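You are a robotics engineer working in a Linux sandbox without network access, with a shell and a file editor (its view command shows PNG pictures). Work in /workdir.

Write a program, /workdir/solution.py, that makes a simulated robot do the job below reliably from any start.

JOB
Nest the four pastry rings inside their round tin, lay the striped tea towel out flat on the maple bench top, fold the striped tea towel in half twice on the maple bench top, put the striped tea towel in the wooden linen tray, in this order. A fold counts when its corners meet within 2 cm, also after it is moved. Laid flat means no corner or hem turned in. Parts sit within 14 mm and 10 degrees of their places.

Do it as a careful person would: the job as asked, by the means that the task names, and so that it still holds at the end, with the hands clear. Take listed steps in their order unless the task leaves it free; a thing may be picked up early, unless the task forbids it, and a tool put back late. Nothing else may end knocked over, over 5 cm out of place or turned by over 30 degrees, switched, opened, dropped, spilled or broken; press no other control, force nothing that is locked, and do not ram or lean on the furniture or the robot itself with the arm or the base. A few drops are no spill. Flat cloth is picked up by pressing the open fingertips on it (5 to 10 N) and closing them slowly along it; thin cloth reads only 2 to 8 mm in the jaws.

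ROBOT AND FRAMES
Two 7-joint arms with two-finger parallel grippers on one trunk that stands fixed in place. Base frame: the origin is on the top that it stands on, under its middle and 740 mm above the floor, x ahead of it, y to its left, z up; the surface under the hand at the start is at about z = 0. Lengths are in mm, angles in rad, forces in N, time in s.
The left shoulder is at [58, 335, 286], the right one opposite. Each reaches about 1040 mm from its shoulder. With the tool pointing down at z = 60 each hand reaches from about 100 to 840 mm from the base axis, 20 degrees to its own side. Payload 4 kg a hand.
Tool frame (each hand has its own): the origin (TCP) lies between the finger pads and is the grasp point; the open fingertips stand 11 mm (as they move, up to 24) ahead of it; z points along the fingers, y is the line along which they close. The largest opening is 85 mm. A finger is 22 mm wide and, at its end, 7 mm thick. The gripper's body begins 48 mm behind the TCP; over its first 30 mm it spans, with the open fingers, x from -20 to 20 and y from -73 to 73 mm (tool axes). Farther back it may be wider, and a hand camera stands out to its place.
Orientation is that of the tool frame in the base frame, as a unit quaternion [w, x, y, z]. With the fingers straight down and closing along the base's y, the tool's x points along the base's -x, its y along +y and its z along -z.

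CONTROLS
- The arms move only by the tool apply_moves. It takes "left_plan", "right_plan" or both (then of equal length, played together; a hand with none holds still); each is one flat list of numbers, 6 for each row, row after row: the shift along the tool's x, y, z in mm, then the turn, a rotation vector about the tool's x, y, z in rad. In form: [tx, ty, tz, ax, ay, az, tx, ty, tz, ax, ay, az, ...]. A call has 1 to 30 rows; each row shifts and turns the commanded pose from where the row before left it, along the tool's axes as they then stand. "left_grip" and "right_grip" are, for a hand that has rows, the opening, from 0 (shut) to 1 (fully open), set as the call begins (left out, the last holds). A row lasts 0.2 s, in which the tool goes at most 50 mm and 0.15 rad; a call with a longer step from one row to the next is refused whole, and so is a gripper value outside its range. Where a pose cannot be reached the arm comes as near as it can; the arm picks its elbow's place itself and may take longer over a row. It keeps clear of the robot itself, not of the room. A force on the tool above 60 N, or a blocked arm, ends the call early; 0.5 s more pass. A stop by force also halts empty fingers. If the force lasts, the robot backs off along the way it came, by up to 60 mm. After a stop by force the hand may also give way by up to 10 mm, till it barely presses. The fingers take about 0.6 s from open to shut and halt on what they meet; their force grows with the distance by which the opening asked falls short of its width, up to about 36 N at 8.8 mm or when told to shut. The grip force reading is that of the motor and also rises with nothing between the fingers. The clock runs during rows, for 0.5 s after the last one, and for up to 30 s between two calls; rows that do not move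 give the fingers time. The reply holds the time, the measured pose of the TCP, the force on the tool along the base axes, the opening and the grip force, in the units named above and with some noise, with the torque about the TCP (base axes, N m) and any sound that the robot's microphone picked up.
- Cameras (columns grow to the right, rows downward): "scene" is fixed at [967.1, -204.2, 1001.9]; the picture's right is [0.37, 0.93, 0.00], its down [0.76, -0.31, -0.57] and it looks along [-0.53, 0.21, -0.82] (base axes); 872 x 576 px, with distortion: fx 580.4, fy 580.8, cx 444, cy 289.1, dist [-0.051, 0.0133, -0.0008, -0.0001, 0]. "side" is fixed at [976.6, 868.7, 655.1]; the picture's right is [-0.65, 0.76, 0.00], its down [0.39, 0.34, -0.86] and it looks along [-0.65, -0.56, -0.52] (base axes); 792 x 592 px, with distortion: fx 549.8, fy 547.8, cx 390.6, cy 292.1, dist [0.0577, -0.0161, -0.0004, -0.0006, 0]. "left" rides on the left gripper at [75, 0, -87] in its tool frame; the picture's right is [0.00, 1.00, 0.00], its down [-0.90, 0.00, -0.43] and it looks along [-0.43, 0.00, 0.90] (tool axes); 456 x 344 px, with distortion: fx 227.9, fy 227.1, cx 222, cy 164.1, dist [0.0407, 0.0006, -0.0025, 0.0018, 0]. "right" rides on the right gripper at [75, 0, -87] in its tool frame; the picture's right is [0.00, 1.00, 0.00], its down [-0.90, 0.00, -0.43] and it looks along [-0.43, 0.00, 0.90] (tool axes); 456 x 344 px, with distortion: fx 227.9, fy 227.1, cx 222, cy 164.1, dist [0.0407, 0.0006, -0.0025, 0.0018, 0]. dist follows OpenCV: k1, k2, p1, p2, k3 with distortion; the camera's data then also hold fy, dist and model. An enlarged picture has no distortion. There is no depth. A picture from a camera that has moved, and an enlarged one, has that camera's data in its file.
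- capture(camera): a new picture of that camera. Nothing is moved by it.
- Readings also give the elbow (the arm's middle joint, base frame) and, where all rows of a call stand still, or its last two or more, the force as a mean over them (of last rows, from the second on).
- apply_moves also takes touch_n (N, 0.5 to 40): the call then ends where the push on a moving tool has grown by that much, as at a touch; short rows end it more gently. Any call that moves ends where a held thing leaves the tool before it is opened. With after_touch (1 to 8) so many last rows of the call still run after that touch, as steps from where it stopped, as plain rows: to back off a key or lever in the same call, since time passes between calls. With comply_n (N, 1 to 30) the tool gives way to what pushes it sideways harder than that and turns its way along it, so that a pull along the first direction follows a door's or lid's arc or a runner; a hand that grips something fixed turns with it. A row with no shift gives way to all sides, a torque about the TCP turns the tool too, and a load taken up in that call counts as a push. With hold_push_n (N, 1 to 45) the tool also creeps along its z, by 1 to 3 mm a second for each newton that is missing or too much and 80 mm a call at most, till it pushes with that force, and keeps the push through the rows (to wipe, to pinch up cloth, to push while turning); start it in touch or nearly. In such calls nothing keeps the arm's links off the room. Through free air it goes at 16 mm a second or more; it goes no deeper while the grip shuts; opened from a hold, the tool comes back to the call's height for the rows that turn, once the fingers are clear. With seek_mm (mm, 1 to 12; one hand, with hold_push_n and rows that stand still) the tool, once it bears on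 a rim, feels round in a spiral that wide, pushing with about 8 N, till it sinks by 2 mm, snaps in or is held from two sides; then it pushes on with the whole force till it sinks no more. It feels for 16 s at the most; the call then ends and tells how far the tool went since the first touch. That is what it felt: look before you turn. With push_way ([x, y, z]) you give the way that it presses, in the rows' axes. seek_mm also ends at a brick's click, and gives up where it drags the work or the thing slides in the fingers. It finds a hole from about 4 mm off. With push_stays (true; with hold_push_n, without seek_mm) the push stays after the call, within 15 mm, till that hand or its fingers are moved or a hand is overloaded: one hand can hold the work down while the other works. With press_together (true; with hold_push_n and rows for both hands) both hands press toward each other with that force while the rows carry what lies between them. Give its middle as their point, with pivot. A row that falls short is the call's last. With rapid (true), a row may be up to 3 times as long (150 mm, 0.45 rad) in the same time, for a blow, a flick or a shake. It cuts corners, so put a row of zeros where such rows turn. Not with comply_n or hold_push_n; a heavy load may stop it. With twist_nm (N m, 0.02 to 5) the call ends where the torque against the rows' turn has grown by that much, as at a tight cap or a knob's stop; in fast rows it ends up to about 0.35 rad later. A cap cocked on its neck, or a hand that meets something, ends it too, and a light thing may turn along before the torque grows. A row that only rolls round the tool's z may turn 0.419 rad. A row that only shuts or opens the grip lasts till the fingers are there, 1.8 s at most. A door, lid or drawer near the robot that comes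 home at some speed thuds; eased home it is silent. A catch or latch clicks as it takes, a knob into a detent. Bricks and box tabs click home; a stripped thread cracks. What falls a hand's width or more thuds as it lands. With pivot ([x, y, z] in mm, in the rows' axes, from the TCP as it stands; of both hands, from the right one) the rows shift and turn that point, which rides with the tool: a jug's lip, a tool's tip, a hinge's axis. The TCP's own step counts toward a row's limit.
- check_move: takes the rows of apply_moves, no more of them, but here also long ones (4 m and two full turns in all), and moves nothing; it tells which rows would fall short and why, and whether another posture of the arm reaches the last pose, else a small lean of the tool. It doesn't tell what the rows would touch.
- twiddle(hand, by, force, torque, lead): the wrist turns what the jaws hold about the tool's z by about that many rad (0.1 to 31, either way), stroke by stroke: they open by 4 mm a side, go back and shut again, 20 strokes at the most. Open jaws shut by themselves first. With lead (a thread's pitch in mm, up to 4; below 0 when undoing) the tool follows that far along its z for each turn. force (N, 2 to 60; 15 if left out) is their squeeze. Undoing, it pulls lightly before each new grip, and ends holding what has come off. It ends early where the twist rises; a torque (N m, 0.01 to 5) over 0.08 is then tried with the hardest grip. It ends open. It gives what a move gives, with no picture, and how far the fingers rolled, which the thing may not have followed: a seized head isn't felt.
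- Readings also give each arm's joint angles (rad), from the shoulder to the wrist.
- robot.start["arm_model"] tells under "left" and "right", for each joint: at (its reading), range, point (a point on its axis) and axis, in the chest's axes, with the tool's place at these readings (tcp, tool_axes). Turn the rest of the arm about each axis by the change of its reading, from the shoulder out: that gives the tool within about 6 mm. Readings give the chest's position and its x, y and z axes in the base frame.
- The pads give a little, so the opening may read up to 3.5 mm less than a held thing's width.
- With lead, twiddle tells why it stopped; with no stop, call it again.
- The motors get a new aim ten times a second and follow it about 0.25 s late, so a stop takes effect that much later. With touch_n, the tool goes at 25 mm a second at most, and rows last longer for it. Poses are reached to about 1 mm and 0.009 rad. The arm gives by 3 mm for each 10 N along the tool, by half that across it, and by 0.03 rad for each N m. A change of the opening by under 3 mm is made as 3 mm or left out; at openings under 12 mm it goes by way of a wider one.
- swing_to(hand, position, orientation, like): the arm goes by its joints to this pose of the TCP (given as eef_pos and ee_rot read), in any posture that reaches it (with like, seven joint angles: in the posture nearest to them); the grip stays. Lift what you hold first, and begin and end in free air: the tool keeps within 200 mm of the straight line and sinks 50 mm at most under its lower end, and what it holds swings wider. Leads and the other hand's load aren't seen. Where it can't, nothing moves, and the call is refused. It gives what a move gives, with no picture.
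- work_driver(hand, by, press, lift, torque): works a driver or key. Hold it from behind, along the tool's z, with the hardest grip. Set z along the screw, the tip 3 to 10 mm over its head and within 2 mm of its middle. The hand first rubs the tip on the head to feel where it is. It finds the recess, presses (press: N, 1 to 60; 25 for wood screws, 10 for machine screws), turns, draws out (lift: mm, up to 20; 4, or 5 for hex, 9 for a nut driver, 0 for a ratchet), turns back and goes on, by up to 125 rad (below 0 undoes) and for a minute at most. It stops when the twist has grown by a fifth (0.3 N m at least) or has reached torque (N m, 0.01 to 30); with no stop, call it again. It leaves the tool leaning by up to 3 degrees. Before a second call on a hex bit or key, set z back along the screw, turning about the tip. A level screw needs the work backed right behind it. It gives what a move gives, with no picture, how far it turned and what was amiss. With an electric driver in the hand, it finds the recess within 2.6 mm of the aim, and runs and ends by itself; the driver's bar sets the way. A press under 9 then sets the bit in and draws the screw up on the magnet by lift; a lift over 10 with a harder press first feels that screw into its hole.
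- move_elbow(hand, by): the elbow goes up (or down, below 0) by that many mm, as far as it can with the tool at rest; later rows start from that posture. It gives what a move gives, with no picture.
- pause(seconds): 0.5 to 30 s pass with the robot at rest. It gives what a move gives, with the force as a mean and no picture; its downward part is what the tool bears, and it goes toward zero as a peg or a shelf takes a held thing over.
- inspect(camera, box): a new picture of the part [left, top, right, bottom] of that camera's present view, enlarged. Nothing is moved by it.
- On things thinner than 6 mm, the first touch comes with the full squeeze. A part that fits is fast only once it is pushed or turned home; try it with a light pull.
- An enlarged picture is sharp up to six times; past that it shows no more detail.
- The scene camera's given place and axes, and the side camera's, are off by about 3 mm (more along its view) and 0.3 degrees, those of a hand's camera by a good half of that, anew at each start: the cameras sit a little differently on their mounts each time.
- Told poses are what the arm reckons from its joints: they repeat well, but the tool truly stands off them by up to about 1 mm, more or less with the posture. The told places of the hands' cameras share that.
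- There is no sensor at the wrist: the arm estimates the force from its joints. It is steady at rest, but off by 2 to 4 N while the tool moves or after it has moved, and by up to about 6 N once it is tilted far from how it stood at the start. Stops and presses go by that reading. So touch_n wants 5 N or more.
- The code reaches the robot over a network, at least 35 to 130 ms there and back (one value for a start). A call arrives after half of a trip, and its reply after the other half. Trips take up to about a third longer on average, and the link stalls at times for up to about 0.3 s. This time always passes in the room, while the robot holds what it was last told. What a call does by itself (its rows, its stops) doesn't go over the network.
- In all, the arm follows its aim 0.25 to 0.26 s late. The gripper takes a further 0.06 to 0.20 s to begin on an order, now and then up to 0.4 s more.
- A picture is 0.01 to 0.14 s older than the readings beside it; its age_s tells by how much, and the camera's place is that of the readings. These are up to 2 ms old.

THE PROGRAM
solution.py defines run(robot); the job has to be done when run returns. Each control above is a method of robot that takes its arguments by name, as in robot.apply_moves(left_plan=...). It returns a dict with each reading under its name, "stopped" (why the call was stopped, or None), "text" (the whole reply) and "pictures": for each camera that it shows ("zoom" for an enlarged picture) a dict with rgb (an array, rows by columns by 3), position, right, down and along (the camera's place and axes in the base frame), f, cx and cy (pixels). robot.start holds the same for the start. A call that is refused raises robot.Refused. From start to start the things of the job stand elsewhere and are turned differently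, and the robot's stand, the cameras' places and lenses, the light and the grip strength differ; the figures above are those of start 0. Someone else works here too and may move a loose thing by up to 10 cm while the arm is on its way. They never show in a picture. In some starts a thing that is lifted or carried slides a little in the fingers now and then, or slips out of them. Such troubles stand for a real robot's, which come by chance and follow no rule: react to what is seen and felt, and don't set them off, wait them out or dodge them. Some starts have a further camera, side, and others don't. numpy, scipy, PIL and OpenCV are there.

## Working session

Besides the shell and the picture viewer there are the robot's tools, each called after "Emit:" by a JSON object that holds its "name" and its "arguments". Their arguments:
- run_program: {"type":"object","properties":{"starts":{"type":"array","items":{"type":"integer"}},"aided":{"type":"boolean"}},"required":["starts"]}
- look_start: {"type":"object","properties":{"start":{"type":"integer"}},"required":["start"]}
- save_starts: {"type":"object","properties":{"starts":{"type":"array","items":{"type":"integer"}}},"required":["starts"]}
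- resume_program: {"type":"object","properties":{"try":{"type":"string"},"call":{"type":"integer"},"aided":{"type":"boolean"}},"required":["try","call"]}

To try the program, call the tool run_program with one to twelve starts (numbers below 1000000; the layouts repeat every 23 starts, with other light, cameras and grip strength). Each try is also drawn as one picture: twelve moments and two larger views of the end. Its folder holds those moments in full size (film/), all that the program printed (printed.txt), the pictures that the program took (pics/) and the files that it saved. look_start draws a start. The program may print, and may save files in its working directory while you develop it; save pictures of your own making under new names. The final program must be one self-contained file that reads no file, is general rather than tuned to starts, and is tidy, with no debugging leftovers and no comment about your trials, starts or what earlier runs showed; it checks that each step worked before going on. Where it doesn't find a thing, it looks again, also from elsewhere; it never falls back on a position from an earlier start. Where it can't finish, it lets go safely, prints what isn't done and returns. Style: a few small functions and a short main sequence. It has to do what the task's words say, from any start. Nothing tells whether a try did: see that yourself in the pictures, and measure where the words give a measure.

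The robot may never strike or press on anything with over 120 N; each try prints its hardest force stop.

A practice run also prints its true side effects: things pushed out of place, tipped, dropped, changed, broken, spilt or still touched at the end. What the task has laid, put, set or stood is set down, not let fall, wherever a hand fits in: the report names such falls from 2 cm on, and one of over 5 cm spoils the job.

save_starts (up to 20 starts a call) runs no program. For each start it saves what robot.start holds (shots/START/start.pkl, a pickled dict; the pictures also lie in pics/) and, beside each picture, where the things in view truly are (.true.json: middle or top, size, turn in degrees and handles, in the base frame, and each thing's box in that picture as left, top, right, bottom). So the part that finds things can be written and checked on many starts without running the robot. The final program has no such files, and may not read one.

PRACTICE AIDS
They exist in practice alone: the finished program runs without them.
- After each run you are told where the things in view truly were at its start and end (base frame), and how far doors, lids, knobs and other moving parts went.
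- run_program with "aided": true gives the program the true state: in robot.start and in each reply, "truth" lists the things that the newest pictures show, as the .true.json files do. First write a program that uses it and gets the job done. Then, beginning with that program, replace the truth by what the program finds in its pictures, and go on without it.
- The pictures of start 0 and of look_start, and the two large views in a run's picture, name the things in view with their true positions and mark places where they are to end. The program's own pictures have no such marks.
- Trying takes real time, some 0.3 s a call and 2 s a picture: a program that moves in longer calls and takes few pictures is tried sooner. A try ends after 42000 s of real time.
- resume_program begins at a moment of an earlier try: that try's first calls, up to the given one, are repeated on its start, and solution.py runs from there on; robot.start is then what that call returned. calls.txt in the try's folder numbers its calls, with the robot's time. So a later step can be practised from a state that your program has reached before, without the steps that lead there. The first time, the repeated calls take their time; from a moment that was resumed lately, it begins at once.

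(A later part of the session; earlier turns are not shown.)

```bash
cd /workdir; ls; ls src dev runs | head -150; wc -l src/*
```

```text
__pycache__
dev
mk.sh
pics
runs
shots
solution.py
src
start0
v
dev:
cam.py
crop.py
e1.py
e2.py
e3.py
e4.py
lay.py
lib.py
mock.py
mont.py
off.py
p1.py
p2.py
p3.py
p4.py
p5.py
pc.py
ph.py
q1.py
q2.py
s1.py
s2.py
s3.py
s4.py
s5.py
s6.py
s7.py
s8.py
s9.py
sum.py
sum2.py
t1.py
tm.py
v1.py
x_collect.py

runs:
003_start0
004_start8
005_start8
006_start11
006_start15
006_start21
006_start3
006_start7
006_start9
007_start0
007_start1
007_start11
007_start14
007_start15
007_start16
007_start18
007_start2
007_start22
007_start3
007_start5
007_start7
008_start0
008_start14
008_start15
008_start7
009_start0
009_start14
009_start15
009_start7
010_start0
010_start11
010_start13
010_start14
010_start16
010_start17
010_start18
010_start2
010_start22
010_start5
010_start6
010_start7
011_start14
011_start15
011_start16
011_start5
011_start6
011_start7
012_start14
012_start15
012_start2
012_start5
012_start6
012_start7
013_start0
013_start12
013_start16
013_start3
013_start5
014_start0
014_start12
014_start13
014_start16
014_start19
014_start21
014_start3
014_start5
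014_start8
014_start9
015_start0
016_start0
017_start0
017_start10
017_start12
017_start13
017_start16
017_start17
017_start20
017_start3
017_start5
018_start5
019_start0
019_start1
019_start10
019_start11
019_start12
019_start13
019_start16
019_start17
019_start3
019_start4
019_start8
019_start9
020_start11
020_start12
020_start16
020_start18
020_start19
020_start2
020_start20
020_start21
020_start22
020_start3
020_start4
020_start6

src:
10_head.py
20_vision.py
25_finders.py
27_cloth.py
30_robot.py
40_rings.py
  113 src/10_head.py
  100 src/20_vision.py
  209 src/25_finders.py
   75 src/27_cloth.py
  267 src/30_robot.py
  277 src/40_rings.py
   81 src/45_tray.py
  266 src/50_towel.py
   14 src/80_main.py
   63 src/90_debug.py
 1465 total
```

```bash
cd /workdir; cat src/50_towel.py
```

```text
# ---------------------------------------------------------------- handling cloth

PINCH_OPENING, CORNER_INSET = 56, 42
CLOTH_READS = (1.4, 7)  # the openings between which the fingers have a good hold of cloth


def press(bot, spots, opening, force=8):
    """Set the open fingertips on the cloth and press; spots give each hand's place and yaw."""
    bot.follow({hand: [fingertips(hand, at, z, yaw, opening) for z in (80, 11)] for hand, (at, yaw) in spots.items()},
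               grips=dict.fromkeys(spots, opening))
    bot.grip(dict.fromkeys(spots, opening), 6, hold_push_n=force)


def squeeze(bot, hands):
    """Take the pressure off the fingertips and shut them on what lies between; gives the hands without a good hold."""
    bot.shift(dict.fromkeys(hands, 5 * UP))
    bot.grip(dict.fromkeys(hands, 0))
    for _ in range(2):
        jammed = [hand for hand in hands if bot.opening(hand) > CLOTH_READS[1]]
        if jammed:
            bot.grip({hand: bot.opening(hand) + 5 for hand in jammed})
            bot.grip(dict.fromkeys(jammed, 0))
    bot.shift(dict.fromkeys(hands, 20 * UP))
    return [hand for hand in hands if not bot.holds(hand) or bot.opening(hand) < CLOTH_READS[0]]


def pinch(bot, spots, opening=PINCH_OPENING, force=8):
    """Push up a ridge between the fingers and take it; gives the hands without a good hold."""
    press(bot, spots, opening, force)
    for step in np.linspace(opening, 9, 6)[1:]:
        bot.grip(dict.fromkeys(spots, step), hold_push_n=force)
    return squeeze(bot, list(spots))


def pinch_corners(bot, corners, inset=CORNER_INSET):
    """Take corners, each given with its direction into the cloth; the fingers close along that."""
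    for deeper, force in ((0, 8), (12, 10)):
        empty = pinch(bot, {hand: (tip + (inset + deeper) * inward, bearing(inward) - SIDE[hand] * np.pi / 2)
                            for hand, (tip, inward) in corners.items()}, PINCH_OPENING + deeper / 2, force)
        corners = {hand: corners[hand] for hand in empty}
        if not corners:
            return
    raise Trouble("the fingers did not get hold of a corner of the towel")


def carry(bot, hold, way, step=48, rest=0):
    """Move hands as one through places, heights and turns; the hold gives each hand's offset and yaw."""
    bot.follow({hand: [fingertips(hand, at + rotated(offset, turn), z, yaw + turn) for at, z, turn in way]
                for hand, (offset, yaw) in hold.items()}, step, rest=rest)
    if not all(map(bot.holds, hold)):
        raise Trouble("the towel slipped out of the fingers")


def release(bot, hands, opening=40):
    bot.grip(dict.fromkeys(hands, opening))
    bot.shift(dict.fromkeys(hands, 70 * UP), 25)


def abreast(span, splay=0.0):
    """The hold of hands side by side, turned so that the cloth leads off forward (splay above 0) or backward."""
    return {hand: (np.array([0, SIDE[hand] * span / 2]), -np.pi + SIDE[hand] * splay) for hand in HANDS}


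def stretch(bot, at, z, splay, least, most):
    """Draw the hands apart until the cloth between them is taut; gives their span."""
    def span():
        return norm(tips_of(bot.pose("left")) - tips_of(bot.pose("right")))

    carry(bot, abreast(min(span() - 10, least), splay), [(at, z, 0)])
    stopped = bot.shift({hand: [0, SIDE[hand] * (most - span()) / 2, 0] for hand in HANDS}, 3.5, touch_n=6)
    if stopped and "as much as was asked" not in stopped:
        raise Trouble(stopped)
    return span() - 6


def see_towel(bot, hand, at, distance=480, size=(400, 640), z=2, others=None):
    """The towel from above; the view widens and moves on if it isn't there."""
    others = [other for other in HANDS if other != hand] if others is None else others
    for aside in (0, 150, -150):
        cloth = find_cloth(look_down(bot, hand, np.add(at, (0, aside)), distance, size, others), z)
        if cloth:
            return cloth
        distance, size = 520, (500, 800)
    raise Trouble("the towel is nowhere to be seen")


def set_cloth_down(bot, y):
    """Lower what the hands still hold onto the free stretch of the bench, and let go of it."""
    holding = [hand for hand in HANDS if bot.holds(hand)]
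    if len(holding) == 1:
        bot.park([hand for hand in HANDS if hand not in holding])
    if holding:
        tips = {hand: tips_of(bot.pose(hand)) for hand in holding}
        middle, aside = np.mean(list(tips.values()), 0), 120 * sum(SIDE[hand] for hand in holding)
        hold = {hand: (0.95 * (tips[hand] - middle)[:2], lean_and_yaw(hand, bot.pose(hand))[1]) for hand in holding}
        with suppress(Trouble):
            carry(bot, hold, [(middle[:2], max(middle[2], 200), 0), ((380, y), 240, 0), ((440, y + aside), 20, 0)], 35)
        release(bot, holding)
    bot.park(HANDS)


# ---------------------------------------------------------------- spreading the towel

FLAT_X = BENCH_FRONT - 12 - TOWEL_SHORT / 2  # the middle of the flat towel


def take_diagonal(bot, cloth, y):
    """Let the towel hang from a corner, trail it over the bench and take its tail, which is the opposite corner."""
    pinch_corners(bot, {"left": free_corner(cloth)})
    hold, end = {"left": (np.zeros(2), -np.pi)}, np.array([400, y + 215])
    carry(bot, hold, [((430, y + 30), 330, 0), ((420, y - 185), 555, 0)], rest=3)
    carry(bot, hold, [((410, y - 30), 420, 0), ((400, y + 120), 310, 0), (end, 290, 0)], rest=1)
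    cloth = see_towel(bot, "right", (410, y - 110), 300, (260, 300), others=())
    tip, inward = cloth_tip(cloth, norm(cloth.outline - end))
    pinch_corners(bot, {"right": (tip, unit(inward + unit(end - tip)))}, CORNER_INSET - 4)


def take_long_hem(bot, y):
    """Lay the towel down as two flaps behind its diagonal, and move one hand on to the upper flap's corner."""
    hold = abreast(stretch(bot, (360, y - 10), 320, 0, 380, 490) - 14)
    carry(bot, hold, [((260, y - 10), 315, 0)], rest=4)
    carry(bot, hold, [((x, y - 10), z, 0) for x, z in ((290, 240), (430, 120), (530, 50))], 35)
    overlap = np.array([450, y - 10])
    flaps = find_cloth(bot.look("scene", at_height(rect_outline(Rect(overlap, 0, (300, 400))), 10)), 10)
    hand = "left" if flaps and np.prod(stripe_direction(flaps, overlap, 55)) < 0 else "right"
    carry(bot, {hand: hold[hand]}, [((530, y - 10 - 20 * SIDE[hand]), 25, 0)])
    release(bot, [hand])
    cloth = see_towel(bot, hand, (370, y - 10 + 60 * SIDE[hand]), 400, (340, 400), others=())
    pinch_corners(bot, {hand: cloth_tip(cloth, cloth.outline @ unit([-1, 0.35 * SIDE[hand]]))})


def lay_inward(bot, y):
    """Draw the towel in over the bench's edge, which smooths its far part, and set the held corners down."""
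    hold = abreast(stretch(bot, (420, y), 330, np.pi / 4, 350, 430), np.pi / 4)
    carry(bot, hold, [((620, y), 320, 0)], rest=2)
    carry(bot, hold, [((x, y), z, 0) for x, z in ((610, 180), (450, 60), (290, 40), (275, 12))], 35)
    release(bot, HANDS, 30)


def lay_outward(bot, y):
    """Draw the towel outward until the held corners hang free beyond the bench's edge."""
    hold = abreast(stretch(bot, (420, y), 330, -np.pi / 4, 350, 430), -np.pi / 4)
    carry(bot, hold, [((250, y), 345, 0)], rest=3)
    carry(bot, hold, [((x, y), z, 0) for x, z in ((270, 285), (420, 140), (540, 50), (BENCH_FRONT + 25, 8))], 35)
    release(bot, HANDS)


def corner_of(sheet, k):
    corner = sheet.corners[k]
    return corner, unit(unit(sheet.hems[k] - corner) + unit(sheet.hems[k - 1] - corner))


def draw_into_place(bot, sheet, y):
    """Press on the sheet near its near corners and slide it to its place, smoothing it sideways."""
    near, along = sheet.corners[1:3].mean(0), unit(sheet.corners[1] - sheet.corners[2])
    offsets = {hand: np.array([32, SIDE[hand] * 160]) for hand in HANDS}
    turn, goal = bearing(along) - np.pi / 2, np.array([FLAT_X - TOWEL_SHORT / 2, y])
    press(bot, {hand: (near + rotated(offset, turn), turn - np.pi) for hand, offset in offsets.items()}, 40)
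    bot.send(bot.route({hand: [fingertips(hand, goal + offset + [0, SIDE[hand] * 4], tips_of(bot.pose(hand), 40)[2], -np.pi, 40)]
                        for hand, offset in offsets.items()}, 8), hold_push_n=8)


def lies_open(cloth, sheet):
    """Whether the towel lies as one sheet, with its length across the bench."""
    return (cloth_area(cloth) > 0.58 * TOWEL_LONG * TOWEL_SHORT and side_lengths(sheet)[1::2].min() > 390
            and abs(stripe_direction(cloth, sheet.hems.mean(0), 100)[1]) > 0.9)


def lies_flat(sheet):
    lack = np.array([TOWEL_SHORT, TOWEL_LONG] * 2) - side_lengths(sheet)
    return sheet.missing.max() < 15 and np.abs(lack).max() < 14


def spread_towel(bot, y):
    """Gives the towel once it lies flat in its place."""
    for _ in range(9):
        cloth = see_towel(bot, "left", (FLAT_X, y))
        sheet = fit_sheet(cloth)
        is_open, overhangs = lies_open(cloth, sheet), sheet.corners[:, 0].max() > BENCH_FRONT - 3
        if is_open and (overhangs or lies_flat(sheet) and norm(sheet.hems.mean(0) - (FLAT_X, y)) > 20):
            draw_into_place(bot, sheet, y)
        elif is_open and lies_flat(sheet):
            return sheet
        elif is_open and sheet.missing[[0, 3]].max() < 18:
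            pinch_corners(bot, {"left": corner_of(sheet, 0), "right": corner_of(sheet, 3)})
            lay_outward(bot, y)
        else:
            take_diagonal(bot, cloth, y)
            take_long_hem(bot, y)
            lay_inward(bot, y)
    raise Trouble("the towel would not lie flat")


# ---------------------------------------------------------------- folding the towel

def hold_along(a, b):
    """The middle between the left hand at a and the right one at b, and their hold on a ridge that joins them."""
    yaw = bearing(a - b) - np.pi
    return (a + b) / 2, {"left": ((a - b) / 2, yaw), "right": ((b - a) / 2, yaw)}


def spots_of(middle, hold):
    return {hand: (middle + offset, yaw) for hand, (offset, yaw) in hold.items()}


def lay_doubled(bot, hold, length, ridge, way, turn, floor=0, run_up=35):
    """Lower cloth that hangs doubled from a ridge, drawing it along until the ridge is at its place."""
    start = ridge - way * (length + run_up)
    carry(bot, hold, [(start, floor + length + 20, turn)], 35, rest=4)
    carry(bot, hold, [(start + 10 * way, floor + length, turn), (ridge - 25 * way, floor + 22, turn),
                      (ridge, floor + 8, turn)], 25)
    release(bot, hold, 30)


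def fold(bot, sheet, first, insets, length, middle, way):
    """Pinch up the line between the middles of two hems, lift it and lay the hanging halves down one on the other."""
    a, b = sheet.hems[first], sheet.hems[first - 2]
    at, hold = hold_along(a + insets[0] * unit(b - a), b + insets[1] * unit(a - b))
    if pinch(bot, spots_of(at, hold), *V[first]):
        raise Trouble("the fingers did not get hold of the towel's middle")
    turn = bearing(across(way) * np.sign(across(way) @ (a - b))) - bearing(a - b)
    carry(bot, hold, [(at, length * 0.7, 0)], 30)
    lay_doubled(bot, hold, length, middle + way * (length / 2 - 10), way, turn)


def fold_towel(bot, sheet, y):
    """Fold the flat towel across its length, then across its width; gives it as it lies then."""
    middle = np.array([FLAT_X, np.clip(80, y - 100, y + 100)])
    fold(bot, sheet, 3, (16, 16), TOWEL_LONG / 2, middle, np.array([0.0, 1.0]))
    sheet = fit_sheet(see_towel(bot, "left", middle, 480, (400, 340), 5))
    fold(bot, sheet, 0, (20, V['hem']), TOWEL_SHORT / 2, middle, np.array([-1.0, 0.0]))
    return fit_sheet(see_towel(bot, "left", middle, 330, (270, 340), 7))


# ---------------------------------------------------------------- the towel into the tray

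def take_crease(bot, spots, inward):
    """Close on the folded edge, with the inner finger resting on the towel."""
    opening, outside = V['crease'][:2]
    if len(spots) == 1: bot.park(["left"])
    press(bot, {hand: (at + (opening / 2 - outside) * inward, yaw) for hand, (at, yaw) in spots.items()}, opening, V['crease'][2])
    steps = np.linspace(opening, 13, 5)
    for a, b in zip(steps, steps[1:]):
        bot.shift(dict.fromkeys(spots, at_height(inward * (a - b) / 2 * V['crease'][3], 0)), grips=dict.fromkeys(spots, b), hold_push_n=V['crease'][2])
    if squeeze(bot, list(spots)):
        raise Trouble("the fingers did not get hold of the folded towel")


def crease_hold(sheet):
    a, b = sheet.corners[1], sheet.corners[2]
    inward = across(unit(b - a))
    at, hold = hold_along(a + 22 * unit(b - a), b + 22 * unit(a - b))
    if V['one']:
        hold = {"right": (np.zeros(2), hold["right"][1])}
    return at, hold, inward


def put_in_tray(bot, sheet, tray):
    at, hold, inward = crease_hold(sheet)
    take_crease(bot, spots_of(at, hold), inward)
    length, way = TOWEL_SHORT / 2, rect_axes(tray)[1]
    turn = tray.angle - bearing(sheet.corners[1] - sheet.corners[2])
    ridge, high = tray.at + way * (length / 2 - 12), length + TRAY_HEIGHT + 25
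    start = ridge - way * (length + 12)
    carry(bot, hold, [(at + 40 * inward, length * 0.7, 0)] + [(at + (start - at) * t + (1 - t) * 60 * inward, high, turn * t) for t in (0, 0.25, 0.5, 0.75, 1)], 35)
    lay_doubled(bot, hold, length, ridge, way, turn, TRAY_FLOOR, 12)
```

```bash
cd /workdir; cat src/10_head.py src/30_robot.py; cat dev/q2.py; cat mk.sh
```

```text
"""Nest four pastry rings in their tin, then spread a tea towel, fold it twice and lay it in the tray.

Lengths are in mm and angles in rad, in the robot's base frame.
"""
from collections import namedtuple
from contextlib import suppress
from itertools import product, takewhile

import cv2
import numpy as np
from scipy import ndimage
from scipy.optimize import least_squares, minimize
from scipy.spatial.transform import Rotation

RINGS = {"red": 30, "yellow": 40, "green": 50, "blue": 60}  # diameters, in the order of nesting
RING_HEIGHT = 28
RIM_INSET = 1.6  # from a ring's outside to the middle of its fluted edge
TIN_DIAMETER, TIN_HEIGHT, TIN_FLOOR = 72, 14, 2.5
BOARD_SIZE, BOARD_HEIGHT = (270, 190), 10
TRAY_SIZE, TRAY_HEIGHT, TRAY_FLOOR = (320, 260), 30, 6
TOWEL_LONG, TOWEL_SHORT = 470, 330
BENCH_FRONT = 577
HANDS = ("left", "right")
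UP = np.array([0.0, 0.0, 1.0])

Pose = namedtuple("Pose", "at axes")
Round = namedtuple("Round", "at axis")  # a ring's middle, or the middle of the tin's rim
Rect = namedtuple("Rect", "at angle size")  # size[0] lies along the angle


class Trouble(Exception):
    """A step did not go as it should."""


# ---------------------------------------------------------------- geometry

def norm(v):
    return np.linalg.norm(v, axis=-1)


def unit(v):
    return np.asarray(v, float) / max(norm(v), 1e-9)


def heading(angle):
    return np.array([np.cos(angle), np.sin(angle)])


def bearing(v):
    return np.arctan2(v[1], v[0])


def across(v):
    return np.array([-v[1], v[0]])


def rotated(v, angle):
    return np.cos(angle) * np.asarray(v) + np.sin(angle) * across(v)


def at_height(xy, z):
    xy = np.asarray(xy, float)[..., :2]
    return np.concatenate([xy, np.full(xy.shape[:-1] + (1,), float(z))], -1)


def turned(vector):
    return Rotation.from_rotvec(vector).as_matrix()


def turn_onto(a, b):
    """The smallest rotation that takes direction a to direction b."""
    normal = np.cross(a, b)
    return turned(unit(normal) * np.arctan2(norm(normal), a @ b))


def tilt(axis):
    return np.arccos(min(abs(axis[2]), 1.0))


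def downward(yaw=0.0, pitch=0.0):
    """Tool axes with the fingers down; at yaw 0 they close along y, with the camera toward the robot."""
    return turned(UP * yaw) @ np.diag([-1.0, 1.0, -1.0]) @ turned([0, pitch, 0])


def circle(centre, axis, radius, count=60):
    angles = np.arange(count) * 2 * np.pi / count
    return centre + radius * at_height(heading(angles).T, 0) @ turn_onto(UP, axis).T


def ball(centre, radius):
    return np.concatenate([circle(centre, axis, radius, 16) for axis in np.eye(3)])


def rect_axes(rect):
    return np.array([heading(rect.angle), across(heading(rect.angle))])


def rect_corners(rect):
    signs = np.array([[1, 1], [-1, 1], [-1, -1], [1, -1]])
    return rect.at + (signs * rect.size / 2) @ rect_axes(rect)


def rect_outline(rect, count=30):
    corners = rect_corners(rect)
    return np.linspace(corners, np.roll(corners, -1, 0), count, endpoint=False).reshape(-1, 2)


def outside_by(rect, points):
    """How far points lie outside a rectangle; below 0 inside it."""
    beyond = np.abs((np.asarray(points)[..., :2] - rect.at) @ rect_axes(rect).T) - np.array(rect.size) / 2
    return norm(np.maximum(beyond, 0)) + np.minimum(beyond.max(-1), 0)


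# ---------------------------------------------------------------- the robot

SHOULDERS = {"left": np.array([60.0, 330.0, 286.0]), "right": np.array([60.0, -330.0, 286.0])}
CAMERA_IN_TOOL = np.array([75.0, 0.0, -87.0])
SIDE = {"left": 1, "right": -1}
PARKED = {"left": np.array([300.0, 640.0, 330.0]), "right": np.array([400.0, -440.0, 330.0])}
MAX_OPENING = 85
TRAVEL_HEIGHT = 120


def tip_length(opening):
    """How far the fingertips stand ahead of the TCP."""
    return np.sqrt(57 ** 2 - (opening / 2 - 5.5) ** 2) - 32.7


def hand_boxes(opening):
    """The hand as boxes in the tool frame, each with its low and high corner: four of the fingers, body, camera."""
    tip, gap = tip_length(opening), opening / 2
    finger = [([-11, gap, tip - 20], [11, gap + 9, tip]), ([-19, 0.6 * gap, -50], [19, gap + 31, tip - 27])]
    mirrored = [([a[0], -b[1], a[2]], [b[0], -a[1], b[2]]) for a, b in finger]
    return np.array(finger + mirrored + [([-38, -45, -220], [38, 45, -65]), (CAMERA_IN_TOOL - 20, CAMERA_IN_TOOL + 20)])


def clearance(pose, opening, obstacles):
    """The least distance from the hand at this pose to any of these points."""
    local = ((obstacles - pose.at) @ pose.axes)[:, None]
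    low, high = hand_boxes(opening).transpose(1, 0, 2)
    beyond = np.maximum(low - local, local - high)
    return (norm(np.maximum(beyond, 0)) + np.minimum(beyond.max(-1), 0)).min(initial=1e3)


def easy_yaw(hand, at, yaw=None, period=np.pi):
    """The yaw in the middle of the wrist's range at a place, or the equivalent of a yaw that is nearest to it."""
    middle = bearing(at[:2] - SHOULDERS[hand][:2]) - np.pi
    return middle if yaw is None else middle + (yaw - middle + period / 2) % period - period / 2


def leaning(lean, yaw):
    """Tool axes at a yaw, leant over by a level rotation vector."""
    return turned(lean) @ downward(yaw)


def least_lean(radius, z):
    """How far the fingers should point away from the shoulder here, so that the elbow stays ahead of it if it can."""
    upper, fore, hand = 421, 314, 336
    costs = {}
    for lean in np.arange(-40, 60) / 50:
        wrist = np.array([radius - hand * np.sin(lean), z + hand * np.cos(lean) - SHOULDERS["left"][2]])
        span = norm(wrist)
        if 262 < span < 712:
            upper_rise = bearing(wrist) + np.arccos((span ** 2 + upper ** 2 - fore ** 2) / (2 * span * upper))
            fore_rise = bearing(wrist) - np.arccos((span ** 2 + fore ** 2 - upper ** 2) / (2 * span * fore))
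            if fore_rise + np.pi / 2 - lean < 1.98:
                costs[lean] = abs(lean) + 5 * max(upper_rise - 1.48, 0)
    if not costs:
        raise Trouble("a place is out of reach")
    return min(costs, key=costs.get)


def fingertips(hand, at, z, yaw, opening=0):
    """The pose that has the fingertips at this place, as upright as the arm allows."""
    out = np.asarray(at, float)[:2] - SHOULDERS[hand][:2]
    middle = easy_yaw(hand, np.asarray(at, float))
    yaw = middle + np.clip((yaw - middle + np.pi) % (2 * np.pi) - np.pi, -2.9, 2.9)
    axes = leaning(-least_lean(norm(out), z) * at_height(across(unit(out)), 0), yaw)
    return Pose(at_height(at, z) - tip_length(opening) * axes[:, 2], axes)


def parked(hand):
    return Pose(PARKED[hand], downward(easy_yaw(hand, PARKED[hand])))


def tips_of(pose, opening=0):
    return pose.at + tip_length(opening) * pose.axes[:, 2]


def lean_and_yaw(hand, pose):
    lean = turn_onto(-UP, pose.axes[:, 2])
    yaw = bearing(-(lean.T @ pose.axes)[:, 0])
    return Rotation.from_matrix(lean).as_rotvec(), easy_yaw(hand, pose.at, yaw, 2 * np.pi)


def between(hand, a, b, count):
    """Poses along the straight way from a to b, with the wrist turning the way that its range allows."""
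    (lean_a, yaw_a), (lean_b, yaw_b) = lean_and_yaw(hand, a), lean_and_yaw(hand, b)
    return [Pose(a.at + (b.at - a.at) * t, leaning(lean_a + (lean_b - lean_a) * t, yaw_a + (yaw_b - yaw_a) * t))
            for t in np.arange(1, count + 1) / count]


def row_count(hand, a, b, step):
    (lean_a, yaw_a), (lean_b, yaw_b) = lean_and_yaw(hand, a), lean_and_yaw(hand, b)
    turn = norm(lean_b - lean_a) + abs(yaw_b - yaw_a)
    return int(np.ceil(max(norm(b.at - a.at) / step, turn / 0.145, 1e-3)))


def as_rows(poses):
    return [float(value) for a, b in zip(poses, poses[1:])
            for value in (*a.axes.T @ (b.at - a.at), *Rotation.from_matrix(a.axes.T @ b.axes).as_rotvec())]


def shifted(pose, shift):
    return Pose(pose.at + shift, pose.axes)


def view_pose(target, distance, yaw):
    """The upright hand pose whose camera has the target in the middle of the view that the fingers leave free."""
    axes = downward(yaw)
    return Pose(target - axes @ (distance * unit([-0.19, 0, 1]) + CAMERA_IN_TOOL), axes)


def mount_error(picture, pose):
    """How far a hand camera sits from its told place, in the tool frame, by where it sees the open fingers' edges."""
    field = edge_distance(morph(tints(picture["rgb"], picture["wood"])[0] < -0.85, cv2.MORPH_OPEN, 2))
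    edges = np.concatenate([np.linspace([7.5, 42.6, 11], [-4.5, 42.6, 11], 8),
                            np.linspace([-10.5, 42.6, 5], [-10.5, 42.6, -13], 8)])
    edges, error = np.concatenate([edges, edges * [1, -1, 1]]), np.zeros(3)
    for softness in (7, 1):
        fit = least_squares(lambda e: sample(field, project(picture, pose.at + (edges - e) @ pose.axes.T), 30),
                            error, loss="cauchy", f_scale=softness)
        error = fit.x
    return error if np.mean(np.abs(fit.fun) < 1.5) > 0.8 else np.zeros(3)


class Bot:
    """The robot's controls in terms of poses in the base frame."""

    def __init__(self, robot):
        self.robot, self.readings, self.wood, self.mounts = robot, robot.start, {}, {}

    def pose(self, hand):
        w, x, y, z = self.readings[hand + "_ee_rot"]
        return Pose(np.array(self.readings[hand + "_eef_pos"], float), Rotation.from_quat([x, y, z, w]).as_matrix())

    def opening(self, hand):
        return self.readings[hand + "_grip_width"]

    def holds(self, hand):
        return self.readings[hand + "_grasp_force"] > 5 and self.opening(hand) > 0.8

    def send(self, paths, grips=None, **options):
        """Play lists of poses, one row from each to the next; gives the reason if that was stopped."""
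        options.update({hand + "_grip": min(opening / MAX_OPENING, 1.0) for hand, opening in (grips or {}).items()})
        for first in range(0, len(next(iter(paths.values()))) - 1, 30):
            plans = {hand + "_plan": as_rows(path[first:first + 31]) for hand, path in paths.items()}
            self.readings = self.robot.apply_moves(**plans, **options)
            if self.readings["stopped"]:
                return self.readings["stopped"]
        return None

    def route(self, ways, step, rest=0):
        """Rows through lists of waypoints, which the hands pass at the same moments."""
        paths = {hand: [self.pose(hand)] for hand in ways}
        for goals in zip(*ways.values()):
            count = max(row_count(hand, paths[hand][-1], goal, step) for hand, goal in zip(ways, goals))
            for hand, goal in zip(ways, goals):
                paths[hand] += between(hand, paths[hand][-1], goal, count)
        return {hand: path + path[-1:] * rest for hand, path in paths.items()}

    def follow(self, ways, step=48, grips=None, rest=0):
        stopped = self.send(self.route(ways, step, rest), grips)
        if stopped:
            raise Trouble(stopped)
        for hand, way in ways.items():
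            if norm(self.pose(hand).at - way[-1].at) > 15:
                raise Trouble(f"the {hand} hand did not get to its goal")

    def move(self, hand, *way, step=48, grip=None, rest=0):
        self.follow({hand: way}, step, None if grip is None else {hand: grip}, rest)

    def feel(self, hand, shift, step):
        """Move slowly until the tool meets something; tells whether it did."""
        stopped = self.shift({hand: shift}, step, touch_n=6)
        if stopped and "as much as was asked" not in stopped:
            raise Trouble(stopped)
        return bool(stopped)

    def grip(self, grips, rows=1, **options):
        self.send({hand: [self.pose(hand)] * (rows + 1) for hand in grips}, grips, **options)

    def shift(self, shifts, step=48, **options):
        return self.send(self.route({hand: [shifted(self.pose(hand), shift)] for hand, shift in shifts.items()}, step),
                         **options)

    def rise(self, hands, z):
        low = [hand for hand in hands if self.pose(hand).at[2] < z]
        if low:
            self.follow({hand: [Pose(at_height(self.pose(hand).at, z), self.pose(hand).axes)] for hand in low})

    def park(self, hands):
        """Raise the hands and take them to their own sides, out of the fixed camera's view of the work."""
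        self.rise(hands, TRAVEL_HEIGHT)
        self.unwind(hands)
        self.follow({hand: [parked(hand)] for hand in hands}, grips=dict.fromkeys(hands, MAX_OPENING))

    def unwind(self, hands):
        """Swing arms whose upper joints have wound round against each other back into their usual posture."""
        for hand in hands:
            if abs(self.readings[hand + "_joint angles"][2]) > 1.3:
                self.rise([hand], 250)
                at, axes = parked(hand)
                x, y, z, w = Rotation.from_matrix(axes).as_quat().tolist()
                usual = [-SIDE[hand] * float(bearing(at - SHOULDERS[hand])), 0.2, 0, 1.5, 0, 1.4, 0]
                self.readings = self.robot.swing_to(hand=hand, position=at.tolist(), orientation=[w, x, y, z], like=usual)

    def calibrate(self):
        """Have each hand's camera look at its own fingertips against the bare back of the bench."""
        places = {"left": np.array([280.0, 330.0, 220.0]), "right": np.array([240.0, -140.0, 200.0])}
        self.follow({hand: [Pose(at, downward(-np.pi))] for hand, at in places.items()},
                    grips={hand: MAX_OPENING for hand in HANDS}, rest=2)
        for hand in HANDS:
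            pose = self.pose(hand)
            tips = pose.at + np.array(list(product((-25, 25), (-55, 55), [11]))) @ pose.axes.T
            self.mounts[hand] = mount_error(self.look(hand, tips), pose)

    def look(self, camera, around=None):
        """A picture, enlarged to what holds these points, with the wood's colour and where no robot is in the way."""
        if around is None or camera not in self.wood:
            picture = self.annotate(self.robot.capture(camera=camera)["pictures"][camera], camera)
            if around is None:
                return picture
        pixels = project(self.camera_now(camera), around)
        size = self.robot.start["pictures"][camera]["rgb"].shape[1::-1]
        low, high = np.clip(pixels.min(0), 0, np.subtract(size, 30)), np.clip(pixels.max(0), 30, size)
        box = [int(v) for v in (*low, *np.maximum(high, low + 30))]
        return self.annotate(self.robot.inspect(camera=camera, box=box)["pictures"]["zoom"], camera)

    def camera_now(self, camera):
        picture = dict(self.robot.start["pictures"][camera])
        if camera in HANDS:
            then, now = Bot(self.robot).pose(camera), self.pose(camera)
            turn = now.axes @ then.axes.T
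            picture.update({axis: turn @ picture[axis] for axis in ("right", "down", "along")},
                           position=now.at + turn @ (picture["position"] - then.at))
        return picture

    def annotate(self, picture, camera):
        if camera in self.mounts:
            picture = dict(picture, position=picture["position"] + self.pose(camera).axes @ self.mounts[camera])
        picture = dict(picture, clear=(~self.own_body(picture, camera)).astype(np.float32))
        if camera not in self.wood:
            pixels = project(picture, np.array(list(product(range(120, 560, 6), range(-120, 400, 6), [0]))))
            columns, rows = pixels[sample(picture["clear"], pixels) > 0.99].astype(int).T
            rgb = picture["rgb"][rows, columns].astype(np.float32)
            warmth = rgb[:, 0] / (rgb[:, 2] + 1)
            self.wood[camera] = np.median(rgb[warmth > 0.85 * np.percentile(warmth, 70)], 0)
        return dict(picture, wood=self.wood[camera])

    def own_body(self, picture, camera):
        """The pixels that the robot's hands and arms cover."""
        parts = []
        for hand in HANDS:
            pose, shoulder = self.pose(hand), SHOULDERS[hand]
            boxes = hand_boxes(self.opening(hand)) + np.array([[-1.5], [1.5]])
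            parts += [pose.at + np.array(list(product(*box.T))) @ pose.axes.T
                      for box in (boxes[:4] if hand == camera else boxes)]
            joints = [at_height(shoulder, 0), shoulder, np.array(self.readings[hand + "_elbow"], float),
                      pose.at - 310 * pose.axes[:, 2], pose.at - 190 * pose.axes[:, 2]]
            for a, b in list(zip(joints, joints[1:]))[:1 if hand == camera else None]:
                parts.append(np.concatenate([circle(end, unit(b - a), 58, 12) for end in np.linspace(a, b, 8)]))
        parts.append(np.concatenate([circle(z * UP, UP, 60, 12) for z in (0, 120)]))
        covered = np.zeros(picture["rgb"].shape[:2], bool)
        for points in parts:
            ahead = (points - picture["position"]) @ picture["along"] > 0.55 * norm(points - picture["position"])
            covered |= hull_mask(covered.shape, project(picture, points[ahead]))
        return covered



V = {}
def tt():
    t = _truth('tea towel') or {'own_corners': np.zeros((4, 3)), 'lies_open': 0, 'top_z': 0}; return np.array(t['own_corners']), t
def _c(a): return str(np.round(a).astype(int).tolist()).replace(' ', '')
_find_cloth = find_cloth
def find_cloth(picture, z):
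    cl = _find_cloth(picture, z)
    try:
        c, t = tt(); s = fit_sheet(cl)
        gap = max(norm(a - b) for a in c for b in c)
        log('SEEN', f"open {t['lies_open']} top {t['top_z']:.0f} area {cloth_area(cl) / TOWEL_LONG / TOWEL_SHORT:.2f} miss {_c(s.missing)} len {_c(side_lengths(s))} pairs {norm(c[0] - c[1]):.0f},{norm(c[2] - c[3]):.0f} all {gap:.0f}", 'T', _c(c), 'S', _c(s.corners))
    except Exception as e: log('SEEN ?', repr(e))
    return cl
_squeeze = squeeze
def squeeze(bot, hands):
    w = [bot.opening(h) for h in hands]; n = _S['n']; r = _squeeze(bot, hands)
    log('PINCH', *[f"{h[0]}{a:.0f}>{bot.opening(h)}/{bot.readings[h + '_grasp_force']:.0f}" for h, a in zip(hands, w)], 'jam' * ((_S['n'] - n - 3) // 2)); return r
_lay_doubled = lay_doubled
def lay_doubled(bot, hold, length, ridge, way, turn, floor=0, run_up=35):
    carry(bot, hold, [(ridge - way * (length + run_up), floor + length + 20, turn)], 35, rest=4)
    if floor: log('TRAYLOOK', [find_tray([bot.look(h)]) for h in hold])
    bot.look("scene", ball(at_height(ridge - way * (length + 35), length / 2), 220)); c, t = tt(); log('HANG', _c(c))
    _lay_doubled(bot, hold, length, ridge, way, turn, floor, run_up)
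def _step(name):
    f = globals()[name]
    def g(*a, **k):
        log('STEP', name); r = f(*a, **k)
        if name == 'stretch': log('span', r)
        return r
    globals()[name] = g
for _n in ('take_diagonal', 'take_long_hem', 'lay_inward', 'lay_outward', 'draw_into_place', 'fold', 'put_in_tray', 'slide_tray', 'stretch', 'take_crease', 'set_cloth_down'): _step(_n)
_trace('measure_wooden', lambda a: 'linen tray' if a[1] == 'right' else 'drying')
CREASES = [(44, 10, 6, 0), (44, 10, 6, 1), (56, 10, 6, 1), (56, 8, 6, 0.5)]
def _run(robot):
    bot = Bot(robot); bot.calibrate(); bot.park(HANDS)
    k = int(abs(sum(robot.start['pictures']['scene']['position'])) * 10)
    V.update({3: ((56, 8), (66, 8), (48, 8))[k % 3], 0: ((56, 8), (70, 8), (60, 12), (70, 12))[k // 3 % 4], 'hem': 16, 'one': k // 12 % 2}); V.update(V.pop('force', {})); log('gap', V)
    try: nest_rings(bot)
    except Trouble as e: print(e)
    log('STAGE rings')
    bench = Bench(bot); bench.make_room(); y = bench.middle; log('STAGE room', y)
    for _ in range(3):
        try: sheet = spread_towel(bot, y); break
        except Trouble as e:
            print(e); set_cloth_down(bot, y)
            if _S['t'] > 480: return
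    else: return
    log('STAGE flat')
    sheet = fold_towel(bot, sheet, y); log('STAGE folded')
    middle = np.array([FLAT_X, np.clip(80, y - 100, y + 100)])
    for i in range(2):
        if i == 0 and _S['t'] > 520: continue
        V['one'] = i; V['crease'] = CREASES[(k // 12 + i) % 4]; log('STAGE crease', V['crease'], i)
        if i == 1: break
        at, hold, inward = crease_hold(sheet)
        try:
            take_crease(bot, spots_of(at, hold), inward)
            carry(bot, hold, [(at + 40 * inward, 115, 0)], 30)
            lay_doubled(bot, hold, TOWEL_SHORT / 2, middle - [72, 0], np.array([-1., 0]), np.pi / 2 - bearing(sheet.corners[1] - sheet.corners[2]))
        except Trouble as e: print(e); release(bot, hold)
        sheet = fit_sheet(see_towel(bot, "left", middle, 330, (270, 340), 7))
    tray = measure_tray(bot)
    put_in_tray(bot, sheet, tray)
    see_towel(bot, "right", tray.at, 400, (340, 340), 12); log('STAGE tray', tray)
    bench.restore(); bot.park(HANDS)
#!/bin/bash
cd /workdir; if [ "$1" = final ]; then cat src/[1-8]*.py > solution.py; else cat src/[1-9]*.py $1 > solution.py; fi; python3 -m py_compile solution.py; date
```

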